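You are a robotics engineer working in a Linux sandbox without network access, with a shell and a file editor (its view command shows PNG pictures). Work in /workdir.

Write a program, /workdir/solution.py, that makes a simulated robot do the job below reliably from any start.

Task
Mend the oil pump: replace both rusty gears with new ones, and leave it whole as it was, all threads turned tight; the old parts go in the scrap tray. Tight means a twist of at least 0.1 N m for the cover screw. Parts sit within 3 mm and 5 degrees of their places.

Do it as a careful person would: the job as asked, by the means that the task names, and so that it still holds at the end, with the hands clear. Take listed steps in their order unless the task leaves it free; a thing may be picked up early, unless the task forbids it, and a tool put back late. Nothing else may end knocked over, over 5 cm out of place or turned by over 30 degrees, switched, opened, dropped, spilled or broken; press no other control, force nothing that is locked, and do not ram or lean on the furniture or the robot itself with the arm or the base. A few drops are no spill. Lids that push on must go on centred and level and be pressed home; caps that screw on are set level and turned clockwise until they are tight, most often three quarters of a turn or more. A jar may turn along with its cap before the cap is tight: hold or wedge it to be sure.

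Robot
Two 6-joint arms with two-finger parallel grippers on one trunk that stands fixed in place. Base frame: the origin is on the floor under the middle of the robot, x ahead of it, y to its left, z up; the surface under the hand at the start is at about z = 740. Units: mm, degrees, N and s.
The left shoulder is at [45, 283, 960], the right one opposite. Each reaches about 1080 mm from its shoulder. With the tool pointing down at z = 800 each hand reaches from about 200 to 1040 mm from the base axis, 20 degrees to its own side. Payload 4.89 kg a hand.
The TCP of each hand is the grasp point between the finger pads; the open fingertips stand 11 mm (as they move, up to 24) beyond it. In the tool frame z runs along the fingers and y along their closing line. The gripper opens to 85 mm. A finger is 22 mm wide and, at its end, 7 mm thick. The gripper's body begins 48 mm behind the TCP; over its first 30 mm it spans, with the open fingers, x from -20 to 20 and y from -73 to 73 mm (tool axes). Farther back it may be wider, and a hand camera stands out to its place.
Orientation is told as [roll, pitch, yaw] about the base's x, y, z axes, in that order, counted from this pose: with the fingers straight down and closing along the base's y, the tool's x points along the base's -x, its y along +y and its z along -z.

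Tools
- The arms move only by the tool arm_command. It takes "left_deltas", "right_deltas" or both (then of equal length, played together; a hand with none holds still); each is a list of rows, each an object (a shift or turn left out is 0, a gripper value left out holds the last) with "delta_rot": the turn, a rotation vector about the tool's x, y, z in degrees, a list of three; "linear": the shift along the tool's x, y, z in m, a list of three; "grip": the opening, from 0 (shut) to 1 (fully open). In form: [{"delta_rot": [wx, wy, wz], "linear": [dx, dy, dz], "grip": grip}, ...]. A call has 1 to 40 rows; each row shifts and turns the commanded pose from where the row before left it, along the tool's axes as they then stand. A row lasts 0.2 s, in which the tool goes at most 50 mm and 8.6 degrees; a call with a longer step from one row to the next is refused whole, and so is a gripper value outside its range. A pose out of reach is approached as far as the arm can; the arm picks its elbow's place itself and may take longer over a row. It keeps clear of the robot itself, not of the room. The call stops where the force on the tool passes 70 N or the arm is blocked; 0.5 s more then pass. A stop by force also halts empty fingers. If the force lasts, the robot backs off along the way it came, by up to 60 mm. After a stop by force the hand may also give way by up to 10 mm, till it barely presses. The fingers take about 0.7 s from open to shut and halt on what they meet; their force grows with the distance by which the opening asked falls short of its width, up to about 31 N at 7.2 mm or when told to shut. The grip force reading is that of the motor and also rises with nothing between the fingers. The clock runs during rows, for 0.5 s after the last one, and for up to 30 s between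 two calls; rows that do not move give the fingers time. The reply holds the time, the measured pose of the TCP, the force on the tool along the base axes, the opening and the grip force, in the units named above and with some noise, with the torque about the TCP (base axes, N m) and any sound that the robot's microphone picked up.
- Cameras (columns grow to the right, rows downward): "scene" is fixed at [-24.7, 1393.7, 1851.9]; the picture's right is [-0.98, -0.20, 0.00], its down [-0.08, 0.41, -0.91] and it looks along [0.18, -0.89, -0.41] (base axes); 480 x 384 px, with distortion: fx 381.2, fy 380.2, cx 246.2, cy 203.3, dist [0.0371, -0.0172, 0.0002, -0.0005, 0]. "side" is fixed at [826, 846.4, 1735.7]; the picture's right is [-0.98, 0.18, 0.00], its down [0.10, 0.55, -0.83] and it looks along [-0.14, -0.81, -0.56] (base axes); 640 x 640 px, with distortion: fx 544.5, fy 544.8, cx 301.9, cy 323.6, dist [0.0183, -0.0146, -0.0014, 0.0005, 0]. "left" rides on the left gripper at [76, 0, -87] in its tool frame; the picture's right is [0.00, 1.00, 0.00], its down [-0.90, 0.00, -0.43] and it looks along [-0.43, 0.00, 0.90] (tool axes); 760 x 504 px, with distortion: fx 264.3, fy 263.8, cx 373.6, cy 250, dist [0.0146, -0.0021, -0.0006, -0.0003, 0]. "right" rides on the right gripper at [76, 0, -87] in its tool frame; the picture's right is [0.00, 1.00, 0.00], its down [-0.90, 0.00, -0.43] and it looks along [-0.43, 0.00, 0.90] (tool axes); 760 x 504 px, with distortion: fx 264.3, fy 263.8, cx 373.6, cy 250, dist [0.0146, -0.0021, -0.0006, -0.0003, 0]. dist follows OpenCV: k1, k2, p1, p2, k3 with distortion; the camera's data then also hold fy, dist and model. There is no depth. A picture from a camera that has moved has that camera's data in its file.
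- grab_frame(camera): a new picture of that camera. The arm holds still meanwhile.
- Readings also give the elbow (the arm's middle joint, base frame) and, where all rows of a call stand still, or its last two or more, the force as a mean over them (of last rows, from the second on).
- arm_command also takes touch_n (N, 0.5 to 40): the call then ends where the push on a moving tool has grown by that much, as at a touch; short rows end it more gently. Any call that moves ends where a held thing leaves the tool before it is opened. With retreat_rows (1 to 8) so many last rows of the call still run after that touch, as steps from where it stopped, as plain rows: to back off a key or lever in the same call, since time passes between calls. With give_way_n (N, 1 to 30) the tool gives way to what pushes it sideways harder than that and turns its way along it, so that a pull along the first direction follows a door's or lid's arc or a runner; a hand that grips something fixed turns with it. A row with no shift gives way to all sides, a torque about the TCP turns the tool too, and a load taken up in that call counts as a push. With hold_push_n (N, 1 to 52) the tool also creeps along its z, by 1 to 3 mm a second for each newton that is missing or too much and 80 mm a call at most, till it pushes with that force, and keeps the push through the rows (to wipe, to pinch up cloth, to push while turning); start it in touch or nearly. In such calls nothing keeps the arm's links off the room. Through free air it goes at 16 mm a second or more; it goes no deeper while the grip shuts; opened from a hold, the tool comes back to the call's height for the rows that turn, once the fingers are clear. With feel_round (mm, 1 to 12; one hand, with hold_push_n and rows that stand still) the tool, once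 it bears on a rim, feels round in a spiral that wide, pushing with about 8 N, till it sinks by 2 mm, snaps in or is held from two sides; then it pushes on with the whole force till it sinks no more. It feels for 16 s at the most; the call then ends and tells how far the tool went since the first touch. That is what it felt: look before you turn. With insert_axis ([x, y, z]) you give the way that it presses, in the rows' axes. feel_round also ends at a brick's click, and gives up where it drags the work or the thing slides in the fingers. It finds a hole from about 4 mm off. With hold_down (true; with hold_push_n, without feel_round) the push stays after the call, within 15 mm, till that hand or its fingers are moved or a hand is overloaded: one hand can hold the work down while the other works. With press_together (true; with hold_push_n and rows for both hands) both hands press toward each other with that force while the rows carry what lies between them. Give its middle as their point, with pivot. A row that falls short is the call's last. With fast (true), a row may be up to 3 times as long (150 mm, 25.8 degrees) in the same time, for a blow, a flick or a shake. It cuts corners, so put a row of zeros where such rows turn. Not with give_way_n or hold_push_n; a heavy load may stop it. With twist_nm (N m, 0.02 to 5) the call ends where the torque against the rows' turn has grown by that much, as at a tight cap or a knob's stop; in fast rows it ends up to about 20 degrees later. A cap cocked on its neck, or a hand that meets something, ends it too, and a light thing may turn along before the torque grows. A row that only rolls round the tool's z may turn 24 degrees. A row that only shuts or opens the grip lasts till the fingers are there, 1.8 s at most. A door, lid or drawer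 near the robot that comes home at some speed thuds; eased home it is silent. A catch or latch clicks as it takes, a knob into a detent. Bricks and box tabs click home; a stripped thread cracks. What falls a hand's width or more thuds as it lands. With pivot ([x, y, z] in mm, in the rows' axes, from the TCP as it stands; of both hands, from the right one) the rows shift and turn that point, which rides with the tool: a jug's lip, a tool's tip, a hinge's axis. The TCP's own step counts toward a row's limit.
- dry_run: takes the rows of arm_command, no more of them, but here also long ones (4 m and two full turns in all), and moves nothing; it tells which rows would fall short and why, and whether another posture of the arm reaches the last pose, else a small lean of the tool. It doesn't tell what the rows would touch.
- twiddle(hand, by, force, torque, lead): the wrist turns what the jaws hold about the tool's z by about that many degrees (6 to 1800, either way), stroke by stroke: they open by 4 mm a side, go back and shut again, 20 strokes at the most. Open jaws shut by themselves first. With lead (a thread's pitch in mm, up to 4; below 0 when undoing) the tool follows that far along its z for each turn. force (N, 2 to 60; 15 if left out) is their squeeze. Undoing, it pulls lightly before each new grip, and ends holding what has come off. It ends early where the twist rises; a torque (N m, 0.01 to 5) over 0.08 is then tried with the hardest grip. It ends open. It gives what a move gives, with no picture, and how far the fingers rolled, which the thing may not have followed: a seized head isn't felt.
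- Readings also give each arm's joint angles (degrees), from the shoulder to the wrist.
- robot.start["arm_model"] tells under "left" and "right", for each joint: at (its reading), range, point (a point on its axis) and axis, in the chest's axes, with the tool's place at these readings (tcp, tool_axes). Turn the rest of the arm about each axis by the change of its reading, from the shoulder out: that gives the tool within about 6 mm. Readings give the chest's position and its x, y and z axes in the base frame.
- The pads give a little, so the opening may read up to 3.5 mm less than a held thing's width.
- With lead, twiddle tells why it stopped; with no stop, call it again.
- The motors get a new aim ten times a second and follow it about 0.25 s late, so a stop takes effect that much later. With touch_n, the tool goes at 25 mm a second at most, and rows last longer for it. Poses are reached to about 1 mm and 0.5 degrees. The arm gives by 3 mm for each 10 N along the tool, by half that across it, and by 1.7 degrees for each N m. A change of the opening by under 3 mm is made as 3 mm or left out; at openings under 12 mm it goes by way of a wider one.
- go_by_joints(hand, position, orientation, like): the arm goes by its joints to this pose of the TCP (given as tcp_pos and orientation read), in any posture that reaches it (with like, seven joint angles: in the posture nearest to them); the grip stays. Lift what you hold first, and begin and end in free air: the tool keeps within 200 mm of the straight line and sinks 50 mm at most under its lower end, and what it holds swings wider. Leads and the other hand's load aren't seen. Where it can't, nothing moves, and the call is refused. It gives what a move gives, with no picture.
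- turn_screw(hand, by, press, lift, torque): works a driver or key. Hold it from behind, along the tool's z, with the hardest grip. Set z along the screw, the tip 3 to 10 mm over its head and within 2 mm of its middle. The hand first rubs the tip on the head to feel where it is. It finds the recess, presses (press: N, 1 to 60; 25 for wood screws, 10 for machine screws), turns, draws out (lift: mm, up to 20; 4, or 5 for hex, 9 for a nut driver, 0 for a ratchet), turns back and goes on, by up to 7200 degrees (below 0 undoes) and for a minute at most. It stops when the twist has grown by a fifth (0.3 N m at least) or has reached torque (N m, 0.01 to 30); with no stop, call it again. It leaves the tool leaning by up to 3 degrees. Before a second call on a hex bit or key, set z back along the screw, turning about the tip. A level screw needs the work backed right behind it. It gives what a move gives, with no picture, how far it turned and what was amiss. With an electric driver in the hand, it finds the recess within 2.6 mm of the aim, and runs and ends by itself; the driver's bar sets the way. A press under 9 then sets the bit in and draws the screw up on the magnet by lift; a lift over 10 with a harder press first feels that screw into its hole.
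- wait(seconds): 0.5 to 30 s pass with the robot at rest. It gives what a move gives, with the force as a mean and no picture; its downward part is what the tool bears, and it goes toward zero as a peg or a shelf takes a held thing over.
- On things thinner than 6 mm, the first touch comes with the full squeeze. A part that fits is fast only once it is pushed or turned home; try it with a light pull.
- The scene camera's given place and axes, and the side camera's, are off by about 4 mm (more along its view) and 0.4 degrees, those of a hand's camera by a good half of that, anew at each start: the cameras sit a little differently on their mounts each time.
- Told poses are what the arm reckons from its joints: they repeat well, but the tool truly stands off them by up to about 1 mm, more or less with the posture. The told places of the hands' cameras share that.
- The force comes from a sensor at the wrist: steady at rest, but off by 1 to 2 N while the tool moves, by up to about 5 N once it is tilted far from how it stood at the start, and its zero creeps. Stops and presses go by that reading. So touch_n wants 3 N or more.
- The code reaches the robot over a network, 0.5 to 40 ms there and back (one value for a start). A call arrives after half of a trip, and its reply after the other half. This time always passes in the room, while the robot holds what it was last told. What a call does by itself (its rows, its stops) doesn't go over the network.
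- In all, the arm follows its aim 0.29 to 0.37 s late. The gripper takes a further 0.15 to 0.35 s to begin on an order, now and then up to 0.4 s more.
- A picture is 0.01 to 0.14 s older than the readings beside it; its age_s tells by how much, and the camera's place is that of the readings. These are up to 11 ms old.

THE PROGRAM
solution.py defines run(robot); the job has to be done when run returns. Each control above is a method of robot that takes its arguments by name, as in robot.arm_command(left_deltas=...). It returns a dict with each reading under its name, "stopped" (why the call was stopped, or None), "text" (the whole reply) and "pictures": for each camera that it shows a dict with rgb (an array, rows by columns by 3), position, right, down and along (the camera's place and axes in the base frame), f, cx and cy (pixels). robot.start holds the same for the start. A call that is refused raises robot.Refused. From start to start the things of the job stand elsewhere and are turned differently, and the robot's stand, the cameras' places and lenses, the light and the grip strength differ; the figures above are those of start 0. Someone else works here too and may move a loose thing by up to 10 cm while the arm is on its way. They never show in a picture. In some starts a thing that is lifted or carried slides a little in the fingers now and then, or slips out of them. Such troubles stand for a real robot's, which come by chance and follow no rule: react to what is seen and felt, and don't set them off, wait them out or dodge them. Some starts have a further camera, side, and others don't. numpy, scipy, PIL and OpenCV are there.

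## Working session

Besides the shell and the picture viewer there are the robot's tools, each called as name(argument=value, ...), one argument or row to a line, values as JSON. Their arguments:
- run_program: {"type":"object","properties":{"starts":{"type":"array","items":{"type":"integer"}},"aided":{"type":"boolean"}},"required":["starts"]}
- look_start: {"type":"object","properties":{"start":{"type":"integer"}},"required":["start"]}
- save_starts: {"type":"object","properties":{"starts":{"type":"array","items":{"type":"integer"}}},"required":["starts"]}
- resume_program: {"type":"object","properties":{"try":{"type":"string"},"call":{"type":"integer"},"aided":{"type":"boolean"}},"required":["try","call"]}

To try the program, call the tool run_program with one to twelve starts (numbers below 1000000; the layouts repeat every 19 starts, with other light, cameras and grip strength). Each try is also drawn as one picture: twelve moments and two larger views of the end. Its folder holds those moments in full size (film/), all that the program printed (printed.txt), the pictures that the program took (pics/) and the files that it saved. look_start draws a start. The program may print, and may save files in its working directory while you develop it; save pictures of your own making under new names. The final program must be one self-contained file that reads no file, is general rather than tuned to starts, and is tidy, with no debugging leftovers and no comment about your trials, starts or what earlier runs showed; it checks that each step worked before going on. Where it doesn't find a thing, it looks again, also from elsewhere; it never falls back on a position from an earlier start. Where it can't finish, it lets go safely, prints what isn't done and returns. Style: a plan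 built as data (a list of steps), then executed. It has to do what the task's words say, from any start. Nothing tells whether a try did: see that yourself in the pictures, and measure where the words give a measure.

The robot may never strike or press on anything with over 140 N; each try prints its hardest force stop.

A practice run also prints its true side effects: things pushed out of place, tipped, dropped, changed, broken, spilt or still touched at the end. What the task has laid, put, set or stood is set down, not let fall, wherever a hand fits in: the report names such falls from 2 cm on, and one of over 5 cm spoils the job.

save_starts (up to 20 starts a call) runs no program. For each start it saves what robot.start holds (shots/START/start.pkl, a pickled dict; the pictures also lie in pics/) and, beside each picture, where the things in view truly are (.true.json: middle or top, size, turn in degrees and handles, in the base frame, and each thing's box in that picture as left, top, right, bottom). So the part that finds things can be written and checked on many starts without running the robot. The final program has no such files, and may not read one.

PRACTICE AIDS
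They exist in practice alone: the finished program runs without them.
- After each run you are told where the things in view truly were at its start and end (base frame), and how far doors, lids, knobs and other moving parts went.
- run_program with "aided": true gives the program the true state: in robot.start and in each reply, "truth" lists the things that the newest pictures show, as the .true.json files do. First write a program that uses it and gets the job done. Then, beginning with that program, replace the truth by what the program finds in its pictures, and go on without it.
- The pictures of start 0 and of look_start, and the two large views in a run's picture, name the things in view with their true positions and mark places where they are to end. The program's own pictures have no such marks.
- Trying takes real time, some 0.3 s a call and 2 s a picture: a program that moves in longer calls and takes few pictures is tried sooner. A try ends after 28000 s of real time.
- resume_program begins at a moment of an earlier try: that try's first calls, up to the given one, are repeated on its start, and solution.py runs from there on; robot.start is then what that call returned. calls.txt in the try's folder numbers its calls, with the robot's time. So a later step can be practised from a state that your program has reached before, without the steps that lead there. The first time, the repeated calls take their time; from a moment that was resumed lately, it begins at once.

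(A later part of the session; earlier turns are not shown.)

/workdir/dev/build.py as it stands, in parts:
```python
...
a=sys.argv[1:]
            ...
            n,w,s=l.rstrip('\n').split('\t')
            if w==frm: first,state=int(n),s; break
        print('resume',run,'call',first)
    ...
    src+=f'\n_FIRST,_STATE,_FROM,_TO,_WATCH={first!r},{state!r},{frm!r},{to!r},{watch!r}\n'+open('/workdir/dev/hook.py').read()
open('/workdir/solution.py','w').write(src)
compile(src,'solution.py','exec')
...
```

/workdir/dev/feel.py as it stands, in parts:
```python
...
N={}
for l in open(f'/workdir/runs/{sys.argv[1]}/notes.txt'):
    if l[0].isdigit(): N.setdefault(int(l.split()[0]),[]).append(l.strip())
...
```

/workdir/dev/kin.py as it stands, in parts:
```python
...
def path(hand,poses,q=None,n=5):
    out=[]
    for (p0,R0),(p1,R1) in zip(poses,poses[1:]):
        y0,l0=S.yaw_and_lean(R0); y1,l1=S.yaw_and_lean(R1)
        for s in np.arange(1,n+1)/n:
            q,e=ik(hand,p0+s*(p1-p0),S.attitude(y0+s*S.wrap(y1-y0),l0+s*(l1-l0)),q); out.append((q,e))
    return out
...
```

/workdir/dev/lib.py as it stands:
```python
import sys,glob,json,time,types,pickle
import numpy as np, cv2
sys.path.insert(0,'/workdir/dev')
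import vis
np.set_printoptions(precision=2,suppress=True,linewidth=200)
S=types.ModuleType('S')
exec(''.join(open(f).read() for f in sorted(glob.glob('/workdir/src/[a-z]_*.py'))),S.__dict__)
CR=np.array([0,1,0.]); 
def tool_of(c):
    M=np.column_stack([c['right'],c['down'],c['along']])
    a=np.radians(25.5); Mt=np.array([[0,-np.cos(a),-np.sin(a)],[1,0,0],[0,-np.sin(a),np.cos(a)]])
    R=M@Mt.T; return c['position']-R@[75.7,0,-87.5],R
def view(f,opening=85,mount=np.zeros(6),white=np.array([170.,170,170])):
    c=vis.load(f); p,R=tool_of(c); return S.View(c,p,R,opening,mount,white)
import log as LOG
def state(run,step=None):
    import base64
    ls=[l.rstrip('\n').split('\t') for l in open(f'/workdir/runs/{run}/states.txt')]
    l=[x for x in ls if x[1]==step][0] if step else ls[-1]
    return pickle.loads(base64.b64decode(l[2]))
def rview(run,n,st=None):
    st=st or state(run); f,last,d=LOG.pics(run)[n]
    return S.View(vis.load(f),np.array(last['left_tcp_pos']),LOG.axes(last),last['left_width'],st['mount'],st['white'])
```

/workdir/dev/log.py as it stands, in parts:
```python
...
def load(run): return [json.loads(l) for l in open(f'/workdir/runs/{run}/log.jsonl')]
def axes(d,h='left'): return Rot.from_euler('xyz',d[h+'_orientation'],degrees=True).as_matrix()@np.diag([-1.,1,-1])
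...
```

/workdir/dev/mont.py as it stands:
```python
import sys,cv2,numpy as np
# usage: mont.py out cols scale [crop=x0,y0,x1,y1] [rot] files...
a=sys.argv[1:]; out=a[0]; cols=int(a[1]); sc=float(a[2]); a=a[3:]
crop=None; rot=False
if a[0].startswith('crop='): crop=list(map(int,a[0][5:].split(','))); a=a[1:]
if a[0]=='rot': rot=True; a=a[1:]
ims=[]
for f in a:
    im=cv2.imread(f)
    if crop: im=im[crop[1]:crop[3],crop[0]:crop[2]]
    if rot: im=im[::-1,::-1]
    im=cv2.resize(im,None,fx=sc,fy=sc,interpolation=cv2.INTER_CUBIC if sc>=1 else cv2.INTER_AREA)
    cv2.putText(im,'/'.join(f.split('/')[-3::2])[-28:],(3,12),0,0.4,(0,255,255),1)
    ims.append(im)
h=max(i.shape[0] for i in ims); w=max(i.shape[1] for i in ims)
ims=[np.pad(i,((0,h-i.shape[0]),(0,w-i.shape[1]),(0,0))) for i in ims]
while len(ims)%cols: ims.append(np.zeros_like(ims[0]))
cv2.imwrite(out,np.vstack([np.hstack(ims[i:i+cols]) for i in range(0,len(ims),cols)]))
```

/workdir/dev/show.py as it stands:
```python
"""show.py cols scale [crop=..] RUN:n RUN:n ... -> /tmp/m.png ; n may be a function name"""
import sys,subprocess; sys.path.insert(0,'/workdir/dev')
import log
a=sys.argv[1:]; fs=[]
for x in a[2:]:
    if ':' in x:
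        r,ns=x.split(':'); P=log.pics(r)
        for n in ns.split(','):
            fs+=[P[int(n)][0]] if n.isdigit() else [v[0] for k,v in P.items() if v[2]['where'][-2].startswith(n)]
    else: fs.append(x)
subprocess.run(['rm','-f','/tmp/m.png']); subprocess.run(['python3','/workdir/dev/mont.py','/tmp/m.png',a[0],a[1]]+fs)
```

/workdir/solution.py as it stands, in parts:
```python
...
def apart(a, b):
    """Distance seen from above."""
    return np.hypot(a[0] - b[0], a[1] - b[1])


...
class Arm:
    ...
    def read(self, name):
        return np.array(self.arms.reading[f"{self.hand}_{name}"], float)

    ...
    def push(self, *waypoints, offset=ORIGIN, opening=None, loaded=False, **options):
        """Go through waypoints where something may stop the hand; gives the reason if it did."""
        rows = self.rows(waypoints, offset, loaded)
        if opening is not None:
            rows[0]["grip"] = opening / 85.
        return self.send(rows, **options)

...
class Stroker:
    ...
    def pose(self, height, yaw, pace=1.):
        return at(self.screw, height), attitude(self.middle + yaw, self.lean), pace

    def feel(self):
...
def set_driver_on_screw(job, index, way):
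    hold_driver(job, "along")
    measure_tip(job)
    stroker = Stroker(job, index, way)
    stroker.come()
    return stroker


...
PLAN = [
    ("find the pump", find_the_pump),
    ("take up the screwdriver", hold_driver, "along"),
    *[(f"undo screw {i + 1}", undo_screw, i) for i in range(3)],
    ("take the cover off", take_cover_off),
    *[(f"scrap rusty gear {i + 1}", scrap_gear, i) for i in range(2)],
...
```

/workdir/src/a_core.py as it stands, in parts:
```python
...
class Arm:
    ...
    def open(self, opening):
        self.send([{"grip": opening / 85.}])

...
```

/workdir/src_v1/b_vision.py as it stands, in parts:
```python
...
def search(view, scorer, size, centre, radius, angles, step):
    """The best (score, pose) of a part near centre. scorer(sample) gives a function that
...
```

```bash
cd /workdir && python3 - <<'E'
import sys,re,glob; sys.path.insert(0,'dev')
import log,numpy as np
np.set_printoptions(precision=1,suppress=True)
for r in sorted(glob.glob('runs/022_*')):
    r=r[5:]; L={d['n']:d for d in log.load(r)}; N=[l.strip() for l in open(f'runs/{r}/notes.txt')]
    for i,l in enumerate(N):
        if ' find_tip ' in l:
            n=int(l.split()[0]); d=L[n-1]; p,R=np.array(d['left_tcp_pos']),log.axes(d)
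            pt=np.array(re.search(r'\[(.*)\]',l).group(1).split(),float); dr=[t for t in d['truth'] if 'driver' in t[0]]
            F=[]
            for x in N[i+1:]:
                if ' feel ' not in x: break
                F.append(x)
            g=lambda x,k: np.array(re.search(k+r' \[(.*?)\]',x).group(1).split(),float)
            z=[float(x.split()[3]) for x in F]
            if F:
                sc=[t for t in L[int(F[0].split()[0])]['truth'] if t[0]=='cover screw']; s=min(sc,key=lambda t:np.hypot(*(t[1][:2]-g(F[0],'screw'))))
                print(r[-3:],n,'w',d['left_width'],'sc %.2f'%float(l.split()[2]),'seen',(R.T@(pt-p))[:2],'mid',(R.T@(dr[0][1]-p))[:2] if dr else '','end',g(F[-1],'tip')[:2],'scr0',g(F[0],'screw')-s[1][:2],'scr1',g(F[-1],'screw')-s[1][:2],'z',z[0],z[1] if len(z)>1 else '',z[-1])
E
python3 dev/show.py 4 2.5 crop=310,200,450,340 022_start100:measure_tip 022_start102:measure_tip 022_start101:measure_tip
```

```text
100 32 w 34.8 sc 0.74 seen [1.2 0.7] mid [ 3.7 -0.5] end [3.2 4. ] scr0 [-0.3 -0.1] scr1 [-0.5  0.3] z 810.4 810.8 810.06
100 60 w 34.8 sc 0.71 seen [-0.3  0.1] mid [ 3.8 -0.7] end [-1.1 -0.3] scr0 [0.8 0.7] scr1 [0.8 0.5] z 814.12 813.11 812.91
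100 73 w 34.8 sc 0.72 seen [-0.4  0.2] mid [ 3.8 -0.4] end [-0.6 -0. ] scr0 [ 0.5 -0.2] scr1 [ 0.3 -0.3] z 807.0 807.7 812.9
100 100 w 34.8 sc 0.73 seen [-0.1  0.5] mid [3.6 0.2] end [-0.5  0. ] scr0 [ 0.8 -0.4] scr1 [ 0.4 -0.6] z 807.1 807.6 812.8
101 32 w 35.6 sc 0.79 seen [0.4 1.3] mid [ 2.9 -0.6] end [-0.5  1. ] scr0 [-0.4  0.6] scr1 [-0.5  0.2] z 808.5 807.5 813.1
101 59 w 35.1 sc 0.79 seen [0.7 1.3] mid [ 3.4 -0.5] end [-0.4  0.8] scr0 [0.5 1.2] scr1 [0.2 0.7] z 808.0 807.6 812.89
101 86 w 35.1 sc 0.78 seen [0.3 1. ] mid [ 3.1 -0.5] end [0.2 1. ] scr0 [0.7 0.6] scr1 [0.3 0.4] z 806.9 807.5 815.79
101 112 w 35.1 sc 0.77 seen [0.6 0.6] mid [ 3. -1.] end [-0.3  0.6] scr0 [0.5 1.6] scr1 [0.5 1.3] z 813.0 812.9 812.99
102 32 w 35.3 sc 0.73 seen [ 2.3 -0.6] mid [ 4.4 -1.2] end [ 2.3 -0.3] scr0 [-0.8 -0.1] scr1 [-0.3  0.1] z 810.09 808.72 809.2
102 47 w 35.3 sc 0.74 seen [ 3.9 -0.2] mid [ 5.4 -0.4] end [6.2 1.2] scr0 [-0.4 -0.3] scr1 [-0.6  0.4] z 812.28 812.77 816.0
102 68 w 35.3 sc 0.70 seen [ 2.8 -0.7] mid [ 4.9 -0.9] end [6.  0.2] scr0 [-0.3 -0.8] scr1 [ 0.1 -0.2] z 810.22 810.51 809.46
102 92 w 35.3 sc 0.67 seen [-0.3 -0.6] mid [ 3.8 -1. ] end [-1.  -1.3] scr0 [0.5 0.1] scr1 [-0.   0.2] z 813.35 812.84 812.15
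102 106 w 36.0 sc 0.76 seen [-0.3 -1.7] mid [0.9 1.5] end [-1.1 -1.1] scr0 [-0.1  0.7] scr1 [-0.1  0.1] z 814.31 812.91 812.91
102 116 w 34.7 sc 0.75 seen [ 0.5 -1. ] mid [-0.8  2.8] end [ 0.5 -1.1] scr0 [-0.6 -0.3] scr1 [-1.2 -0.7] z 815.91 813.01 813.01
103 32 w 35.6 sc 0.77 seen [0.6 0.9] mid [2.5 0.5] end [0.1 0.6] scr0 [0.  0.1] scr1 [-0.1 -0.2] z 808.1 807.3 812.7
103 59 w 35.3 sc 0.77 seen [1.2 0.9] mid [2.9 0.5] end [0.7 0.5] scr0 [-0.3 -0.8] scr1 [-0.5 -0.8] z 806.7 807.6 812.49
103 84 w 35.3 sc 0.77 seen [2.2 0.5] mid [3.2 0.2] end [1.9 0.4] scr0 [-0.5  0.1] scr1 [-0.3 -0.1] z 807.8 807.3 812.91
104 41 w 35.3 sc 0.73 seen [1.  0.1] mid [3.5 1.3] end [1.  0.3] scr0 [ 0.  -0.8] scr1 [ 0.3 -0.9] z 808.0 807.4 812.6
104 68 w 34.7 sc 0.73 seen [ 1.8 -0.5] mid [3.2 0.8] end [1.7 0. ] scr0 [-0.2 -0.1] scr1 [-0.3 -0.2] z 807.0 807.55 812.94
104 95 w 34.7 sc 0.74 seen [ 3.  -0.2] mid [4.  0.9] end [ 2.5 -0.4] scr0 [ 0.3 -0.5] scr1 [-0.  -0.5] z 807.11 807.4 812.7
105 32 w 35.7 sc 0.76 seen [1.8 0.7] mid [ 4.3 -0.3] end [4.4 1. ] scr0 [-0.9 -0.4] scr1 [-0.6  0.2] z 810.09 810.78 815.91
105 57 w 35.4 sc 0.71 seen [0.8 0.6] mid [4.5 0.2] end [-0.3 -0. ] scr0 [ 0.3 -0.1] scr1 [-0.2 -0.4] z 807.06 807.65 812.65
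105 84 w 35.4 sc 0.78 seen [0.3 0.2] mid [ 4.  -0.1] end [-0.4  0. ] scr0 [ 0.5 -0.4] scr1 [-0.1 -0.6] z 807.1 807.7 812.9
106 32 w 35.6 sc 0.77 seen [0.4 0.2] mid [ 3.5 -1. ] end [1.2 0.1] scr0 [-0.6 -0.2] scr1 [-0.1 -0. ] z 810.1 807.6 812.8
106 59 w 35.6 sc 0.75 seen [2.2 0.2] mid [ 3.7 -0.2] end [1.1 0.1] scr0 [0.8 0.1] scr1 [ 0.5 -0.4] z 808.0 807.49 812.8
106 86 w 35.2 sc 0.75 seen [2.  0.1] mid [ 3.9 -0.7] end [ 1.6 -0.2] scr0 [-0.3  0.5] scr1 [-0.5  0.1] z 808.21 807.51 813.01
107 32 w 35.6 sc 0.74 seen [1.6 0.9] mid [ 4.5 -0.8] end [3.1 2. ] scr0 [-0.3 -0.3] scr1 [0.2 0.1] z 810.09 810.79 816.0
107 57 w 35.6 sc 0.71 seen [0.8 0.6] mid [ 4.2 -0.6] end [-0.   0.2] scr0 [0.8 0.1] scr1 [ 0.3 -0.2] z 808.2 807.5 813.2
107 84 w 35.3 sc 0.73 seen [0.9 0.6] mid [ 4.2 -0.8] end [0.1 0.1] scr0 [ 1.  -0.2] scr1 [ 0.6 -0.8] z 808.0 807.3 813.1
108 32 w 35.2 sc 0.76 seen [0.9 1.2] mid [ 4.1 -0.3] end [0.7 1. ] scr0 [0.8 0.7] scr1 [0.4 0.5] z 807.0 807.5 812.71
108 57 w 35.2 sc 0.73 seen [1.9 0.9] mid [ 4.7 -0.6] end [1.4 0.5] scr0 [0.3 0.3] scr1 [ 0.1 -0.1] z 806.92 807.53 812.71
108 84 w 34.8 sc 0.73 seen [1.4 0.5] mid [ 3.8 -0.6] end [1.  0.2] scr0 [ 0.5 -0. ] scr1 [ 0.1 -0.2] z 806.9 807.41 812.3
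110 32 w 35.2 sc 0.72 seen [1.5 0.4] mid [ 4.  -0.5] end [1.8 0.3] scr0 [-0.1 -0.3] scr1 [ 0.1 -0.1] z 809.99 807.8 812.79
110 67 w 35.2 sc 0.74 seen [3.  0.7] mid [4.6 0.3] end [3.3 0.2] scr0 [-0.  -0.4] scr1 [-0.1 -0.7] z 807.71 807.63 812.5
110 92 w 35.2 sc 0.71 seen [4.8 0.4] mid [ 5.2 -0.3] end [5.7 3.7] scr0 [-0.6  0.2] scr1 [-0.2  0.3] z 810.2 810.73 808.8
110 114 w 35.2 sc 0.70 seen [ 1.5 -0.4] mid [ 3.8 -0.6] end [2.2 2. ] scr0 [-0.9 -0.2] scr1 [-0.1 -0.6] z 815.19 815.71 815.89
112 32 w 35.7 sc 0.83 seen [2.4 0.7] mid [ 4.7 -0.1] end [3.6 5. ] scr0 [-1.  -0.3] scr1 [ 0.1 -0.7] z 809.81 810.42 805.86
112 52 w 35.3 sc 0.77 seen [-0.3  0.2] mid [ 3.1 -0.2] end [-0.4  0.1] scr0 [-0.4 -1.1] scr1 [ 0.1 -0.8] z 814.14 812.84 812.94
112 65 w 35.3 sc 0.80 seen [0.6 0.2] mid [ 4.7 -0.2] end [-0.1 -0.1] scr0 [ 0.8 -0.3] scr1 [ 0.8 -0.9] z 808.04 807.42 812.94
112 92 w 35.3 sc 0.79 seen [1.  0.3] mid [4.2 0.3] end [ 0.1 -0.3] scr0 [0.1 0.2] scr1 [-0.5 -0.2] z 806.9 807.4 812.7
```

View /tmp/m.png

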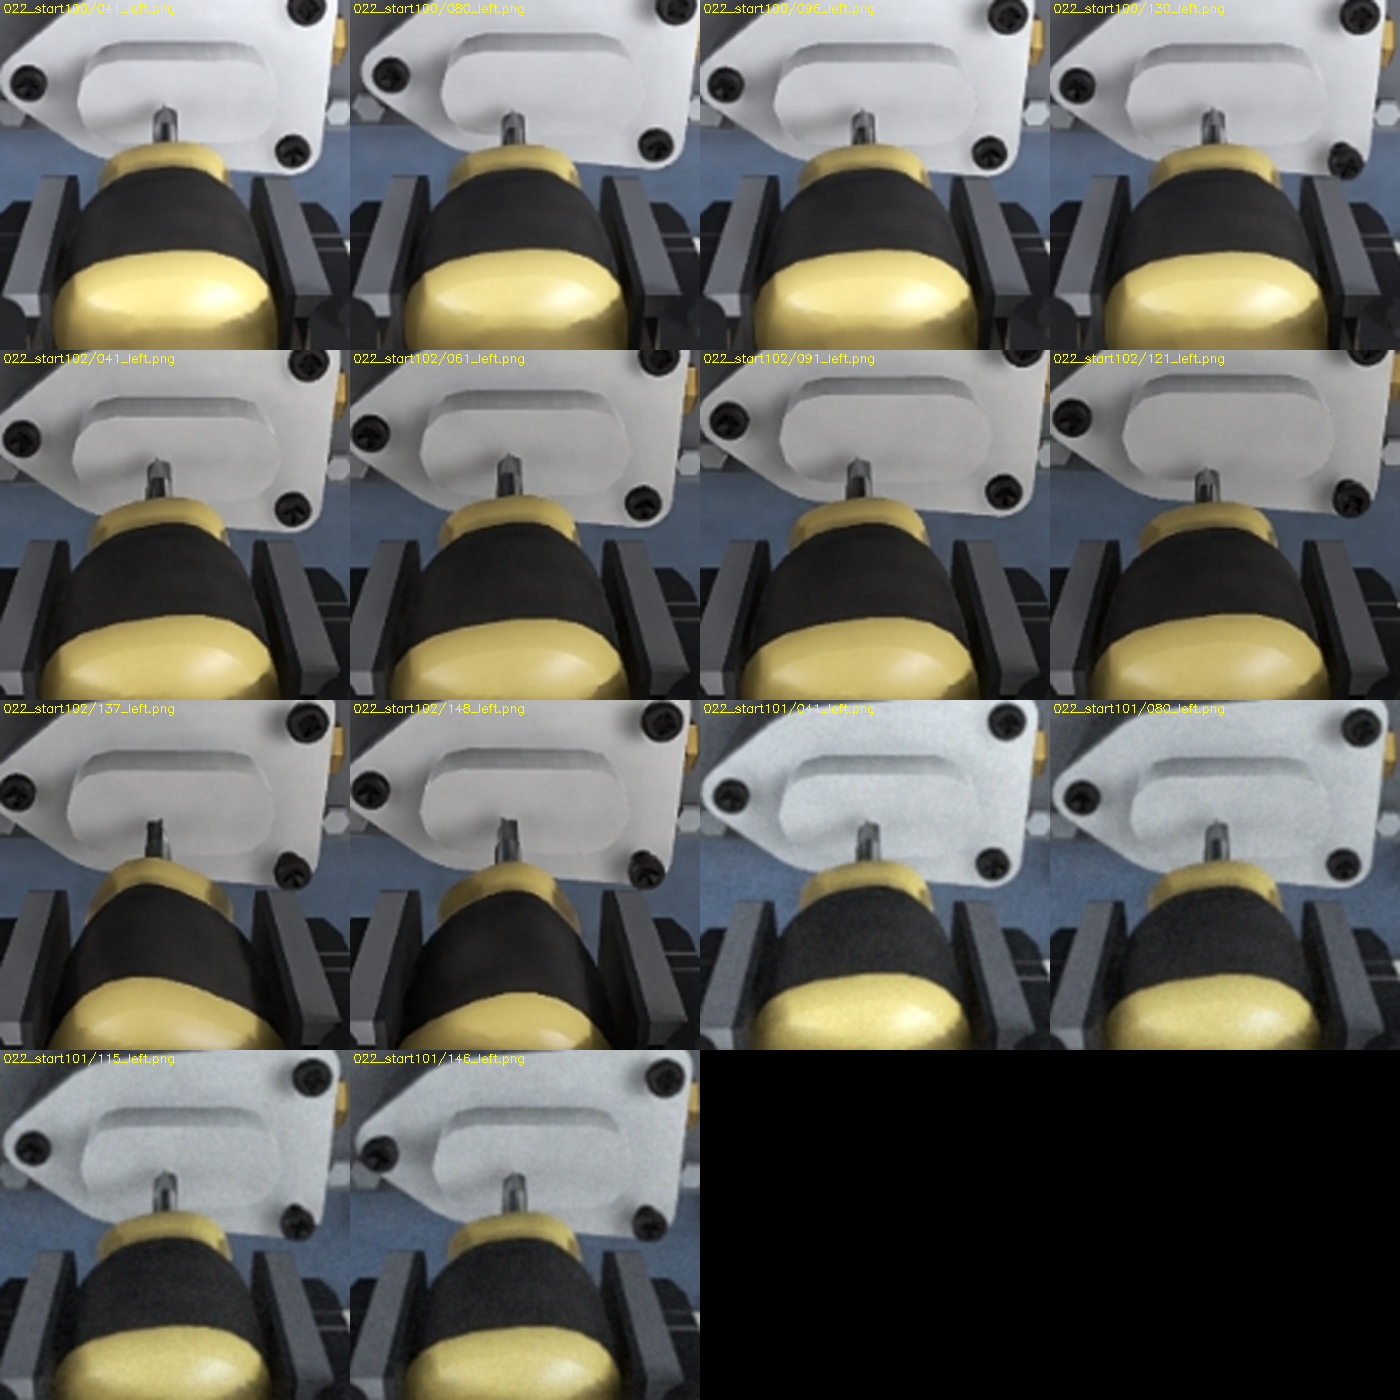

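```bash
cd /workdir && for r in 020_start44 020_start55 022_start100 022_start103 022_start108; do echo $r; python3 dev/log.py $r 14 28 | grep -E "drv|find_driver" | awk '{ if ($1=="#") print; else { printf "%s %s ", $1, substr($3,length($3)-10); i=index($0," w "); print substr($0,i,60)} }' | sed -n '1p;3,6p;8,14p' | cut -c1-90; done
```

```text
020_start44
      # find_driver 0.8532076 (([802.2 , 180.93, 757. ]), (-134.0))
16 r>shut>grip  w 35.6 85.2 drv[25.9  0.1  9.2]y-134t0 
18 k_up_driver  w 35.6 85.2 drv[26.5 -0.1  9.5]y-134t0 
20 hand>travel  w 35.3 85.2 drv[25.9  0.1  9.6]y-174t76 
22 _right_hand  w 35.3 39.7 drv[25.9 -0.2  9.6]y-174t76 
24 t_hand>grip  w 54.9 5.6 drv[26.3  0.9  9.3]y-176t75 
25 _right_hand  w 54.9 5.6 drv[ 2.3  1.6 27.1]y-176t75 
26 hand>settle  w 54.9 5.6 drv[ 3.2  0.7 25.4]y-176t75 
27 d>shut>grip  w 34.7 5.6 drv[ 3.2  0.7 25.5]y-176t75 
28 t_hand>grip  w 34.7 40.0 drv[ 3.   1.1 26. ]y-176t75 
020_start55
      # find_driver 0.8614404 (([915.4 , 279.12, 757. ]), (-131.0))
16 r>shut>grip  w 35.6 85.1 drv[26.9  0.4  8.4]y-132t1 
18 k_up_driver  w 35.6 85.1 drv[26.5  0.2  8.7]y-132t1 
20 hand>travel  w 33.9 85.1 drv[26.9  0.3  8.3]y-173t79 
22 _right_hand  w 33.9 40.3 drv[26.9  0.3  8.4]y-172t80 
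24 t_hand>grip  w 55.2 5.6 drv[26.8  0.2  8.1]y-176t78 
25 _right_hand  w 55.2 5.6 drv[ 2.8 -0.7 24.8]y-176t78 
26 hand>settle  w 55.2 5.6 drv[ 4.4 -1.6 24. ]y-176t78 
27 hand>settle  w 55.2 5.6 drv[ 3.8 -0.8 24.6]y-176t78 
28 d>shut>grip  w 33.9 5.6 drv[ 3.5 -0.2 25.6]y-176t78 
022_start100
      # find_driver 0.82613695 (([790.83, 175.05, 757. ]), (-130.0))
17 driver>take  w 35.6 85.3 drv[26.6  0.5  9.6]y-130t0 
18 k_up_driver  w 35.6 85.3 drv[26.2  0.   9.2]y-130t0 
      # find_driver 0.74949217 (([-3.4, 0. , 0. ]), (-1.0))
20 hand>travel  w 35.1 85.3 drv[26.8  0.3  9. ]y-173t76 
22 t_hand>take  w 35.1 5.7 drv[27.2  0.2  8.1]y-175t75 
23 t_hand>open  w 54.8 5.7 drv[27.2  0.2  8.1]y-175t75 
24 _right_hand  w 54.8 5.7 drv[ 3.7  1.5 28.3]y-175t75 
25 hand>settle  w 54.8 5.7 drv[ 4.2  0.4 28.6]y-175t75 
26 t_hand>take  w 34.8 5.7 drv[ 4.3 -0.  27.8]y-176t75 
27 t_hand>open  w 34.8 40.0 drv[ 4.3 -0.  27.5]y-176t75 
28 _hand_aside  w 34.8 40.0 drv[ 4.4 -0.1 27.4]y-176t75 
022_start103
      # find_driver 0.8692343 (([819.19, 247.13, 757. ]), (-114.0))
17 driver>take  w 35.6 85.2 drv[25.  -0.2  9.5]y-113t0 
18 k_up_driver  w 35.6 85.2 drv[25.  -0.8  8.6]y-113t0 
      # find_driver 0.76536065 (([-5.2, 0. , 0. ]), (0.0))
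20 hand>travel  w 35.6 85.2 drv[25.1 -0.4  9.4]y-173t74 
22 t_hand>take  w 35.6 5.6 drv[25.6 -0.4  8.7]y-176t72 
23 t_hand>open  w 54.9 5.6 drv[25.5  0.   8. ]y-175t73 
24 _right_hand  w 54.9 5.6 drv[ 4.3  1.  28. ]y-175t73 
25 hand>settle  w 54.9 5.6 drv[ 3.   1.1 27.5]y-175t73 
26 t_hand>take  w 35.6 5.6 drv[ 2.9 -0.3 28.3]y-176t72 
27 t_hand>open  w 35.6 40.0 drv[ 2.8 -0.3 27.8]y-176t72 
28 _hand_aside  w 35.6 40.0 drv[ 2.8 -0.3 27.9]y-176t72 
022_start108
      # find_driver 0.85502744 (([843.63, 197.25, 757. ]), (-107.0))
17 driver>take  w 35.5 85.2 drv[27.   0.1  8.2]y-107t1 
18 k_up_driver  w 35.5 85.2 drv[27.1  0.2  8.5]y-107t1 
      # find_driver 0.75120246 (([-3.4, 0. , 0. ]), (-1.0))
20 hand>travel  w 35.5 85.2 drv[26.5 -0.4  9.3]y-174t75 
22 t_hand>take  w 35.5 5.5 drv[26.2 -0.4  8.5]y-176t74 
23 t_hand>open  w 55.2 5.5 drv[26.2 -0.4  8.5]y-176t74 
24 _right_hand  w 55.2 5.5 drv[ 5.1  0.5 28.8]y-176t74 
25 hand>settle  w 55.2 5.5 drv[ 4.  -0.5 28.2]y-176t74 
26 t_hand>take  w 35.2 5.5 drv[ 4.  -0.3 28.4]y-176t73 
27 t_hand>open  w 35.2 40.0 drv[ 3.8  0.1 29. ]y-176t74 
28 _hand_aside  w 35.2 40.0 drv[ 4.  -0.2 28.8]y-176t74 
```

```bash
cd /workdir && python3 - <<'E'
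import sys; sys.path.insert(0,'dev')
import log,numpy as np
for d in log.load('022_start102'):
    if 94<=d['n']<=121 and 'left_tcp_pos' in d and any('stroke' in w or 'lower' in w for w in d['where']):
        sc=[t for t in d['truth'] if t[0]=='cover screw']; s=min(sc,key=lambda t:np.hypot(t[1][0]-770,t[1][1]+26))
        print(d['n'],d['t'],d['left_tcp_pos'],round(d['left_orientation'][2]),d['left_ft_force'],d['left_ft_torque'],d['left_width'],s[1:],(d['stopped'] or '')[:50],d['text'])
E
cat runs/022_start102/calls.txt | sed -n '100p' | cut -c1-300
```

```text
94 262.3 [771.3, -26.5, 890.4] -160 [1.4, -0.1, 0.5] [0.0, -0.03, 0.02] 35.3 [[770.0, -26.0, 806.0], 174.0, 0] stopped in row 9 (left hand): the force on the too ["stopped in row 9 (left hand): the force on the tool changed by as much as was asked; the commanded pose now lies on the row's line, as far along as the tool got"]
95 264.4 [770.9, -26.0, 889.8] -112 [2.7, 0.2, 1.9] [0.09, -0.13, 0.02] 35.3 [[770.0, -26.0, 806.0], 174.0, 0]  []
96 267.2 [769.3, -26.8, 889.3] 114 [0.4, -0.7, 2.7] [0.1, -0.1, 0.01] 35.3 [[770.0, -26.0, 806.0], 33.0, 0]  []
97 271.4 [771.7, -25.9, 889.2] -113 [-0.7, -0.8, 5.5] [0.05, 0.02, 0.0] 35.3 [[770.0, -26.0, 806.0], 72.0, 0]  []
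98 274.4 [769.5, -27.2, 889.4] 113 [0.3, -0.1, 4.0] [0.07, -0.02, 0.01] 35.3 [[770.0, -26.0, 806.0], -62.0, 0]  []
99 278.9 [771.5, -25.9, 889.2] -112 [-1.9, 0.8, 8.0] [0.07, 0.04, -0.01] 35.3 [[770.0, -26.0, 806.0], -103.0, 0]  []
100 280.1 [771.1, -24.4, 888.6] -90 [0.1, -0.3, 1.3] [0.06, -0.06, -0.01] 36.0 [[770.0, -26.0, 806.0], -113.0, 0] stopped in row 4 (left hand): the torque grew by t ['stopped in row 4 (left hand): the torque grew by the amount asked; the commanded pose is now the measured one']
104 286.7 [725.8, -36.9, 897.5] -45 [0.2, -0.5, 0.7] [0.04, -0.05, 0.01] 36.0 [[770.0, -26.0, 806.0], -114.0, 0] stopped in row 13 (left hand): the force on the to ["stopped in row 13 (left hand): the force on the tool changed by as much as was asked; the commanded pose now lies on the row's line, as far along as the tool got"]
108 292.4 [770.4, -27.2, 891.3] -159 [-0.2, -0.5, 1.2] [0.05, -0.04, 0.02] 36.0 [[770.0, -26.0, 806.0], -114.0, 0] stopped in row 8 (left hand): the force on the too ["stopped in row 8 (left hand): the force on the tool changed by as much as was asked; the commanded pose now lies on the row's line, as far along as the tool got"]
109 294.4 [771.6, -25.6, 889.8] -112 [-0.2, -0.1, 0.2] [0.09, -0.02, 0.01] 36.0 [[770.0, -26.0, 806.0], -114.0, 0]  []
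110 296.0 [770.2, -24.1, 888.4] -53 [0.2, 0.0, 1.1] [0.12, 0.07, 0.02] 34.7 [[770.0, -26.0, 806.0], -110.0, 0] stopped in row 6 (left hand): the torque grew by t ['stopped in row 6 (left hand): the torque grew by the amount asked; the commanded pose is now the measured one']
114 301.8 [725.1, -36.3, 897.5] -45 [-0.5, -0.1, 1.1] [-0.02, -0.07, 0.02] 34.7 [[770.0, -26.0, 806.0], -110.0, 0] stopped in row 13 (left hand): the force on the to ["stopped in row 13 (left hand): the force on the tool changed by as much as was asked; the commanded pose now lies on the row's line, as far along as the tool got"]
118 307.7 [770.6, -26.3, 890.2] -159 [0.9, -0.6, 0.4] [0.04, -0.15, 0.01] 34.7 [[770.0, -26.0, 806.0], -110.0, 0] stopped in row 9 (left hand): the force on the too ["stopped in row 9 (left hand): the force on the tool changed by as much as was asked; the commanded pose now lies on the row's line, as far along as the tool got"]
119 309.7 [770.2, -27.5, 891.4] -112 [-1.5, -0.5, 6.0] [0.04, 0.08, -0.01] 34.7 [[770.0, -26.0, 806.0], -103.0, 0]  []
120 311.8 [769.3, -26.0, 888.5] 0 [-0.1, -0.1, 0.1] [0.0, 0.08, 0.01] 31.9 [[770.0, -26.0, 806.0], -104.0, 0] stopped in row 7 (left hand): the torque grew by t ['stopped in row 7 (left hand): the torque grew by the amount asked; the commanded pose is now the measured one']
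100 280.1 s arm_command
```

```bash
cd /workdir && python3 - <<'E'
p='dev/build.py'; s=open(p).read()
s=s.replace("if w==frm: first,state=int(n),s; break","if w==frm or n==frm: first,state,frm=int(n),s,(w if w!='back off' else ''); break")
s=s.replace("open('/workdir/solution.py','w')","if 'exp' in a: src+='\\n'+open(a[a.index('exp')+1]).read()\nopen('/workdir/solution.py','w')")
open(p,'w').write(s)
E
cut -f1,2 runs/022_start102/states.txt | tail -6
cat > dev/x1.py <<'E'
_FROM=''
def scr(job):
    t=[t for t in job.arms.reading['truth'] if t['name']=='cover screw']; s=min(t,key=lambda t:apart(t['centre'],job.screws[1])); return s['centre'][2],s['yaw'],s['tilt']
def exp(job):
    st=set_driver_on_screw(job,1,-1)
    print(scr(job))
    y=st.yaw
    for d in [-30]*6+[30]*9:
        y+=d
        stop=job.left.push(st.pose(st.height-2.2,y,.5),offset=st.tip,loaded=True,twist_nm=.5); st.feel()
        print(d,round(st.yaw),'z %.1f tw %.2f'%(st.height,job.left.twist),scr(job),job.left.width,bool(stop),[l for l in job.arms.reading['text'].split('\n') if 'sound' in l])
        y=st.yaw
PLAN[:]=[('exp',exp)]
E
python3 dev/build.py from 022_start102 120 exp dev/x1.py | head -1
```

```text
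88	undo screw 2
100	back off
102	undo screw 2
110	back off
112	undo screw 2
120	back off
resume 022_start102 call 120
```

resume_program(
  try="022_start102",
  call=120,
  aided=true,
)

```text
start 102: the program ran to its end; ended at 357 s after 21 calls; force stops 0; side effects: pump driver is still touched; picture: runs/023_start102/film.png
truly, at the start (base frame, mm): new gear middle [668.0, 114.0, 768.0], turned -10.0 degrees; new gear middle [596.0, -25.0, 768.0], turned -27.0 degrees; pump cover middle [725.0, -38.0, 810.0], turned -135.0 degrees; cover screw middle [738.0, 6.0, 800.0], turned -135.0 degrees; cover screw middle [770.0, -26.0, 800.0], turned -135.0 degrees; cover screw middle [697.0, -66.0, 800.0], turned -135.0 degrees; scrap tray top [561.0, -148.0, 744.0], turned -123.0 degrees; scrap tray middle [561.0, -148.0, 755.0], turned -123.0 degrees; stubby screwdriver middle [761.0, 168.0, 756.0], turned -118.0 degrees; leaflet middle [850.0, -213.0, 873.0], turned -133.0 degrees; screw block middle [830.0, 117.0, 747.0], turned -135.0 degrees
truly, at the end (base frame, mm): new gear middle [668.0, 114.0, 768.0], turned -10.0 degrees; new gear middle [596.0, -25.0, 768.0], turned -27.0 degrees; pump cover middle [725.0, -38.0, 810.0], turned -135.0 degrees; cover screw middle [738.0, 6.0, 806.0], turned -59.0 degrees; cover screw middle [770.0, -26.0, 805.0], turned 104.0 degrees; cover screw middle [697.0, -66.0, 800.0], turned -135.0 degrees; scrap tray top [561.0, -148.0, 744.0], turned -123.0 degrees; stubby screwdriver middle [767.0, -32.0, 860.0], turned -45.0 degrees; leaflet middle [850.0, -213.0, 873.0], turned -133.0 degrees; screw block middle [830.0, 117.0, 747.0], turned -135.0 degrees; gear block middle [903.0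, 73.0, 755.0], turned -143.0 degrees; scrap tray middle [561.0, -148.0, 755.0], turned -123.0 degrees
(806.0, -104.0, 0)
-30 107 z 815.1 tw -0.00 (806.0, -105.0, 0) 31.9 False []
-30 77 z 814.3 tw -0.01 (806.0, -105.0, 0) 31.9 False []
-30 47 z 813.9 tw 0.00 (806.0, -105.0, 0) 31.9 False []
-30 16 z 813.0 tw -0.00 (806.0, -116.0, 0) 31.9 False []
-30 -13 z 812.8 tw -0.01 (806.0, -145.0, 0) 31.9 False []
-30 -43 z 812.9 tw 0.01 (806.0, -173.0, 0) 31.6 False []
30 -13 z 812.7 tw -0.03 (806.0, -143.0, 0) 31.6 False []
30 16 z 812.9 tw -0.03 (806.0, -113.0, 0) 31.6 False []
30 46 z 812.6 tw -0.01 (806.0, -83.0, 0) 31.6 False []
30 76 z 812.9 tw -0.03 (806.0, -53.0, 0) 31.6 False []
30 106 z 812.8 tw -0.01 (806.0, -23.0, 0) 31.6 False []
30 136 z 812.9 tw -0.01 (806.0, 6.0, 0) 31.6 False []
30 166 z 812.9 tw -0.01 (806.0, 37.0, 0) 31.6 False []
30 -163 z 811.8 tw -0.02 (805.0, 74.0, 0) 31.6 False []
30 -134 z 812.0 tw -0.03 (805.0, 104.0, 0) 31.6 False []
The pump is mended.
calls 141 real 63 s
```

```bash
cd /workdir && python3 dev/log.py 022_start108 136 144 | cut -c1-200; python3 dev/log.py 022_start112 138 172 | grep -E "find_tray|TROUBLE" | cut -c1-100 | head -14; python3 dev/show.py 2 0.9 022_start109:12,14 022_start108:141,144 022_start112:142,145
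```

```text
136    pic scrap_gear>look
137 339 scrap_gear>approach [809.7 -24.6 823. ] [ 0  0 45] F [ 0.3 -0.6  0.1] w 25.6 5.5 old[ 0.1 -0.4 39. ]y-135t0 old[30.5  0.2 38.9]y-117t0 
138 340 scrap_gear>take [809.7 -24.7 823.1] [ 0  0 45] F [ 0.5 -0.2  0.8] w 12.0 5.5 old[ 0.1 -0.4 39.1]y-135t0 old[30.5  0.2 39. ]y-117t0 
139 342 scrap_gear [810.6 -24.3 891.7] [ 0  0 45] F [ 0.1 -0.5 -1.3] w 12.0 5.5 old[ 0.3 -0.7 38.7]y-135t0 
140 344 scrap_gear>travel [635.  -39.7 870.5] [ 0 31 30] F [ 4.6 -2.4  7.6] w 12.0 6.0 old[ 0.1 -0.2 40.3]y-150t31 
141    pic scrap_gear>look
142 346 scrap_gear>set_down>approach [635.6 -40.  867.3] [ 0 31 30] F [ 3.1 -1.2 -0.3] w 12.0 5.5 old[-0.2  0.1 39.8]y-150t31 stopped in row 3 (left hand): the force on the tool changed by as much as 
      # TROUBLE scrap rusty gear 1 something is in the hand's way
143 348 back_off [664.4 -21.9 926.5] [ 0 30 30] F [ 1.  -0.3 -0.5] w 55.6 5.5 
144 351 back_off>right_hand_aside [664.5 -21.9 926.5] [ 0 30 30] F [ 1.  -0.6 -0.2] w 55.6 5.5 
      # find_tray 0.37571275 (([751.98,  4.57, 770. ]), (12.0))
      # find_tray 0.76101553 (([684.35, -20.41, 770. ]), (37.0))
      # find_tray 0.16014072 (([599.75, -33.01, 770. ]), (-141.0))
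      # find_tray 0.0041088006 (([1005.51, 172.76, 770. ]), (-125.0))
      # find_tray 0.774893 (([686.92, -18. , 770. ]), (38.0))
      # find_tray 0.08042501 (([687.72, -17.8 , 770. ]), (-145.0))
      # find_tray 0.10752531 (([865.06, 56.4 , 770. ]), (-43.0))
      # find_tray 0.14957175 (([873.78, -34.43, 770. ]), (-42.0))
      # find_tray 0.7797295 (([684.15, -20.61, 770. ]), (38.0))
      # find_tray 0.10979362 (([571.35, -36.61, 770. ]), (-160.0))
      # find_tray 0.023230564 (([1104.51,  80.36, 770. ]), (61.0))
      # find_tray 0.5093342 (([691.52, -14. , 770. ]), (37.0))
      # find_tray 0.22643733 (([680.92, -48. , 770. ]), (-52.0))
      # find_tray 0.0707625 (([863.06, 85.4 , 770. ]), (54.0))Traceback (most recent call last):
  File "/workdir/dev/show.py", line 9, in <module>
    fs+=[P[int(n)][0]] if n.isdigit() else [v[0] for k,v in P.items() if v[2]['where'][-2].startswith(n)]
         ~^^^^^^^^
KeyError: 144
```

```bash
cd /workdir && cat > dev/gear.py <<'E'
"""gear.py RUN n0 n1: true place of the held gear relative to the bores"""
import sys,json,numpy as np
sys.path.insert(0,'/workdir/dev'); import log
from lib import S
np.set_printoptions(precision=1,suppress=True)
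L=log.load(sys.argv[1]); a,b=int(sys.argv[2]),int(sys.argv[3])
N={}
for l in open(f'/workdir/runs/{sys.argv[1]}/notes.txt'):
    if l[0].isdigit(): N.setdefault(int(l.split()[0]),[]).append(l.strip().split(' ',1)[1])
for d in L:
    if a<=d['n']<=b:
        w=[x.split(':')[0] for x in d['where'] if x.split(':')[0] not in('send','push','move')][-1]
        if 'left_tcp_pos' in d and w in('lower','take','approach','open'):
            p,R=np.array(d['left_tcp_pos']),log.axes(d); g=sorted([t for t in d['truth'] if t[0]=='new gear'],key=lambda t:np.linalg.norm(t[1]-p))
            print(d['n'],w,p,*([R.T@(g[0][1]-p)] if g else []),*[x for t in g if np.linalg.norm(t[1]-p)<100 for x in t[1:]],bool(d['stopped']))
        for x in N.get(d['n'],[]): print('    #',x[:90].replace('array',''))
E
python3 dev/gear.py 022_start110 186 276 | grep -v "find_new_gear 0.00"; python3 dev/gear.py 022_start112 200 262 | grep -v "find_new_gear 0.00"
```

```text
188 approach [788.6  24.2 822.9] [-5.7 70.5 54.7] [743.0, 78.0, 768.0] 14.0 0 False
189 take [787.5  24.4 822.8] [-6.3 69.6 54.6] [743.0, 78.0, 768.0] 14.0 0 False
193 approach [ 675.1 -111.6  816.7] [-189.8   63.4  -53.9] False
194 lower [ 675.2 -111.9  804.5] [-183.8   63.6  -64.5] True
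195 open [ 675.2 -111.9  804.4] [-183.8   63.6  -64.6] False
    # find_new_gear 0.79032326 (([788.77, 144.2 , 782.  ]), np.float32(2.8185077))
    # find_new_gear 0.67496943 (([788.77, 145.2 , 782.  ]), np.float32(2.5671313))
202 approach [783.8 143.5 809.4] [-15.9  -0.5  38.6] [789.0, 145.0, 768.0] -141.0 0 [743.0, 78.0, 768.0] 14.0 0 False
    # find_new_gear 0.531894 (([788.77, 145.2 , 782.  ]), np.float32(2.41847))
204 take [783.5 143.6 809.2] [-15.7  -0.4  38.5] [789.0, 145.0, 768.0] -141.0 0 [743.0, 78.0, 768.0] 14.0 0 False
    # fit_outline (([-0.02,  1.04,  0.  ]), np.float64(-6.640938948031164)) 0.50
208 approach [804.6  42.6 853.4] [-15.7  -0.   38.8] [810.0, 45.0, 812.0] -128.0 0 False
212 lower [805.2  42.4 844.1] [-15.8  -0.4  38.3] [810.0, 45.0, 803.0] -128.0 0 True
215 lower [804.9  42.4 846.1] [-15.6  -0.3  38.5] [810.0, 45.0, 805.0] -128.0 1 True
218 lower [806.4  43.5 846.3] [-15.9  -0.6  38.5] [811.0, 46.0, 805.0] -128.0 0 True
221 lower [806.1  41.5 846.8] [-16.1  -0.3  38.9] [811.0, 44.0, 805.0] -128.0 1 True
223 lower [805.   43.3 843.8] [-15.9  -0.7  39.1] [810.0, 46.0, 802.0] -127.0 0 True
226 lower [805.7  41.9 846. ] [-15.7  -0.3  38.2] [810.0, 45.0, 805.0] -120.0 1 True
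229 lower [804.7  43.1 846.2] [-15.7  -0.2  38.5] [810.0, 45.0, 805.0] -135.0 1 True
    # TROUBLE fit new gear 1 the gear did not go in
    # fit_outline (([ 0.93, -1.74,  0.  ]), np.float64(7.906103217313752)) 0.57
234 approach [806.   41.5 853.4] [-16.   -0.7  38.6] [809.0, 46.0, 812.0] -99.0 1 False
238 lower [806.5  41.6 837.5] [-16.1   0.   38.7] [810.0, 46.0, 796.0] -99.0 0 False
239 lower [806.4  41.6 825.3] [-15.9   0.1  38.6] [810.0, 46.0, 784.0] -99.0 0 [743.0, 78.0, 768.0] 14.0 0 True
240 open [806.4  41.6 825.3] [-15.9   0.1  38.6] [810.0, 46.0, 784.0] -99.0 0 [743.0, 78.0, 768.0] 14.0 0 False
    # find_new_gear 0.6879377 (([742.77,  78.2 , 782.  ]), np.float32(14.238829))
    # find_new_gear 0.6993633 (([742.77,  78.2 , 782.  ]), np.float32(14.0783205))
247 approach [738.3  77.5 809.5] [-16.7  -0.2  38.3] [743.0, 78.0, 768.0] 14.0 0 [810.0, 46.0, 784.0] -99.0 0 False
    # find_new_gear 0.5579892 (([743.77,  79.2 , 782.  ]), np.float32(12.7901325))
249 take [738.3  77.5 809.5] [-16.7  -0.2  38.3] [743.0, 78.0, 768.0] 14.0 1 [810.0, 46.0, 784.0] -99.0 0 False
    # fit_outline (([0.37, 1.83, 0.  ]), np.float64(-7.502005177027501)) 0.59
253 approach [785.4  20.3 853.8] [-16.9  -1.1  38.5] [789.0, 23.0, 812.0] 35.0 0 [810.0, 46.0, 784.0] -99.0 0 False
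257 lower [784.9  20.9 846.6] [-16.7  -0.3  38.4] [789.0, 23.0, 805.0] 35.0 0 [810.0, 46.0, 784.0] -99.0 0 True
260 lower [784.1  20.  846.8] [-17.2  -0.3  38.3] [788.0, 22.0, 805.0] 35.0 0 [810.0, 46.0, 784.0] -99.0 0 True
263 lower [785.5  21.3 847. ] [-16.5  -0.7  39. ] [790.0, 24.0, 805.0] 35.0 0 [810.0, 46.0, 784.0] -99.0 0 True
265 lower [786.7  19.7 847.4] [-16.5  -0.4  38.3] [791.0, 22.0, 806.0] 35.0 0 [810.0, 46.0, 784.0] -99.0 0 True
268 lower [784.9  21.8 845.5] [-16.7  -0.   38.3] [789.0, 24.0, 804.0] 35.0 1 [810.0, 46.0, 784.0] -100.0 0 True
271 lower [785.6  20.8 846.4] [-16.6   0.4  38.2] [790.0, 23.0, 805.0] 41.0 0 [810.0, 46.0, 784.0] -100.0 0 True
274 lower [783.8  22.  845.9] [-16.5   0.4  38.9] [789.0, 23.0, 804.0] 28.0 0 [810.0, 46.0, 784.0] -100.0 0 True
    # TROUBLE fit new gear 2 the gear did not go in
200 take [858.9  24.6 823.2] [45.5 99.9 55.3] False
204 approach [714.7 -40.5 817.3] [-108.    56.3   -5. ] False
205 lower [714.3 -40.8 804.5] [-102.    56.2  -16.9] True
206 open [714.3 -40.8 804.5] [-102.    56.2  -16.9] False
    # find_new_gear 0.7943158 (([828.58, 135.17, 782.  ]), np.float32(-15.7833))
    # find_new_gear 0.71652013 (([828.58, 136.17, 782.  ]), np.float32(-16.201864))
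213 approach [823.5 135.1 809.6] [-16.    0.2  38.8] [829.0, 136.0, 768.0] -124.0 0 False
    # find_new_gear 0.6066967 (([829.58, 136.17, 782.  ]), np.float32(-16.505352))
215 take [823.5 135.  809.6] [-16.    0.1  38.8] [829.0, 136.0, 768.0] -124.0 1 False
    # fit_outline (([-0.17,  0.54,  0.  ]), np.float64(-1.490751221538655)) 0.81
219 approach [877.3  42.6 854. ] [-16.    0.5  39.2] [882.0, 46.0, 812.0] -97.0 1 False
223 lower [877.   41.9 845.8] [-16.6   0.3  38.7] [881.0, 45.0, 804.0] -97.0 1 True
226 lower [875.9  41.9 845.3] [-16.2  -0.4  39.5] [880.0, 46.0, 803.0] -97.0 1 True
228 lower [877.4  43.2 846.1] [-16.   -0.4  39.4] [882.0, 47.0, 804.0] -98.0 1 True
230 lower [877.6  41.6 846.4] [-16.1   0.1  38.5] [882.0, 45.0, 805.0] -97.0 1 True
232 lower [876.1  42.9 838.1] [-16.9   0.1  38.9] [880.0, 46.0, 796.0] -97.0 1 False
233 lower [876.2  42.7 825.5] [-16.6  -0.1  38.4] [880.0, 46.0, 784.0] -97.0 0 True
234 open [875.1  42.5 825.4] [-15.7   0.4  38.8] [880.0, 46.0, 784.0] -97.0 0 False
    # find_new_gear 0.7045117 (([756.58,  63.17, 782.  ]), np.float32(16.849804))
    # find_new_gear 0.747183 (([756.58,  63.17, 782.  ]), np.float32(17.233479))
241 approach [751.5  62.6 809.2] [-16.6   0.1  38. ] [756.0, 63.0, 768.0] 125.0 0 False
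    # find_new_gear 0.5613421 (([756.58,  63.17, 782.  ]), np.float32(17.304165))
243 take [751.4  62.5 809.2] [-16.5  -0.4  38. ] [756.0, 63.0, 768.0] 125.0 0 False
    # fit_outline (([-0.28, -0.03,  0.  ]), np.float64(0.291711180974677)) 0.90
247 approach [855.8  20.3 853.2] [-16.4  -0.1  38.1] [859.0, 24.0, 812.0] 171.0 0 [880.0, 46.0, 784.0] -97.0 0 False
251 lower [856.6  20.6 838.1] [-16.2  -1.1  38.1] [859.0, 25.0, 797.0] 171.0 0 [880.0, 46.0, 784.0] -97.0 0 False
252 lower [856.1  20.7 825. ] [-16.   -0.7  38.1] [859.0, 25.0, 784.0] 171.0 0 [880.0, 46.0, 784.0] -97.0 0 True
253 open [856.1  20.6 825. ] [-16.6  -0.1  37.7] [859.0, 24.0, 784.0] 171.0 0 [880.0, 46.0, 784.0] -97.0 0 False
    # find_cover 0.9189272 (([866.32, 231.84, 748.  ]), np.float64(-135.0))
259 approach [867.9 233.  772.9] [-122.7  141.7  -10.8] False
260 take [867.9 232.9 773. ] [-122.6  141.6  -10.7] False
```

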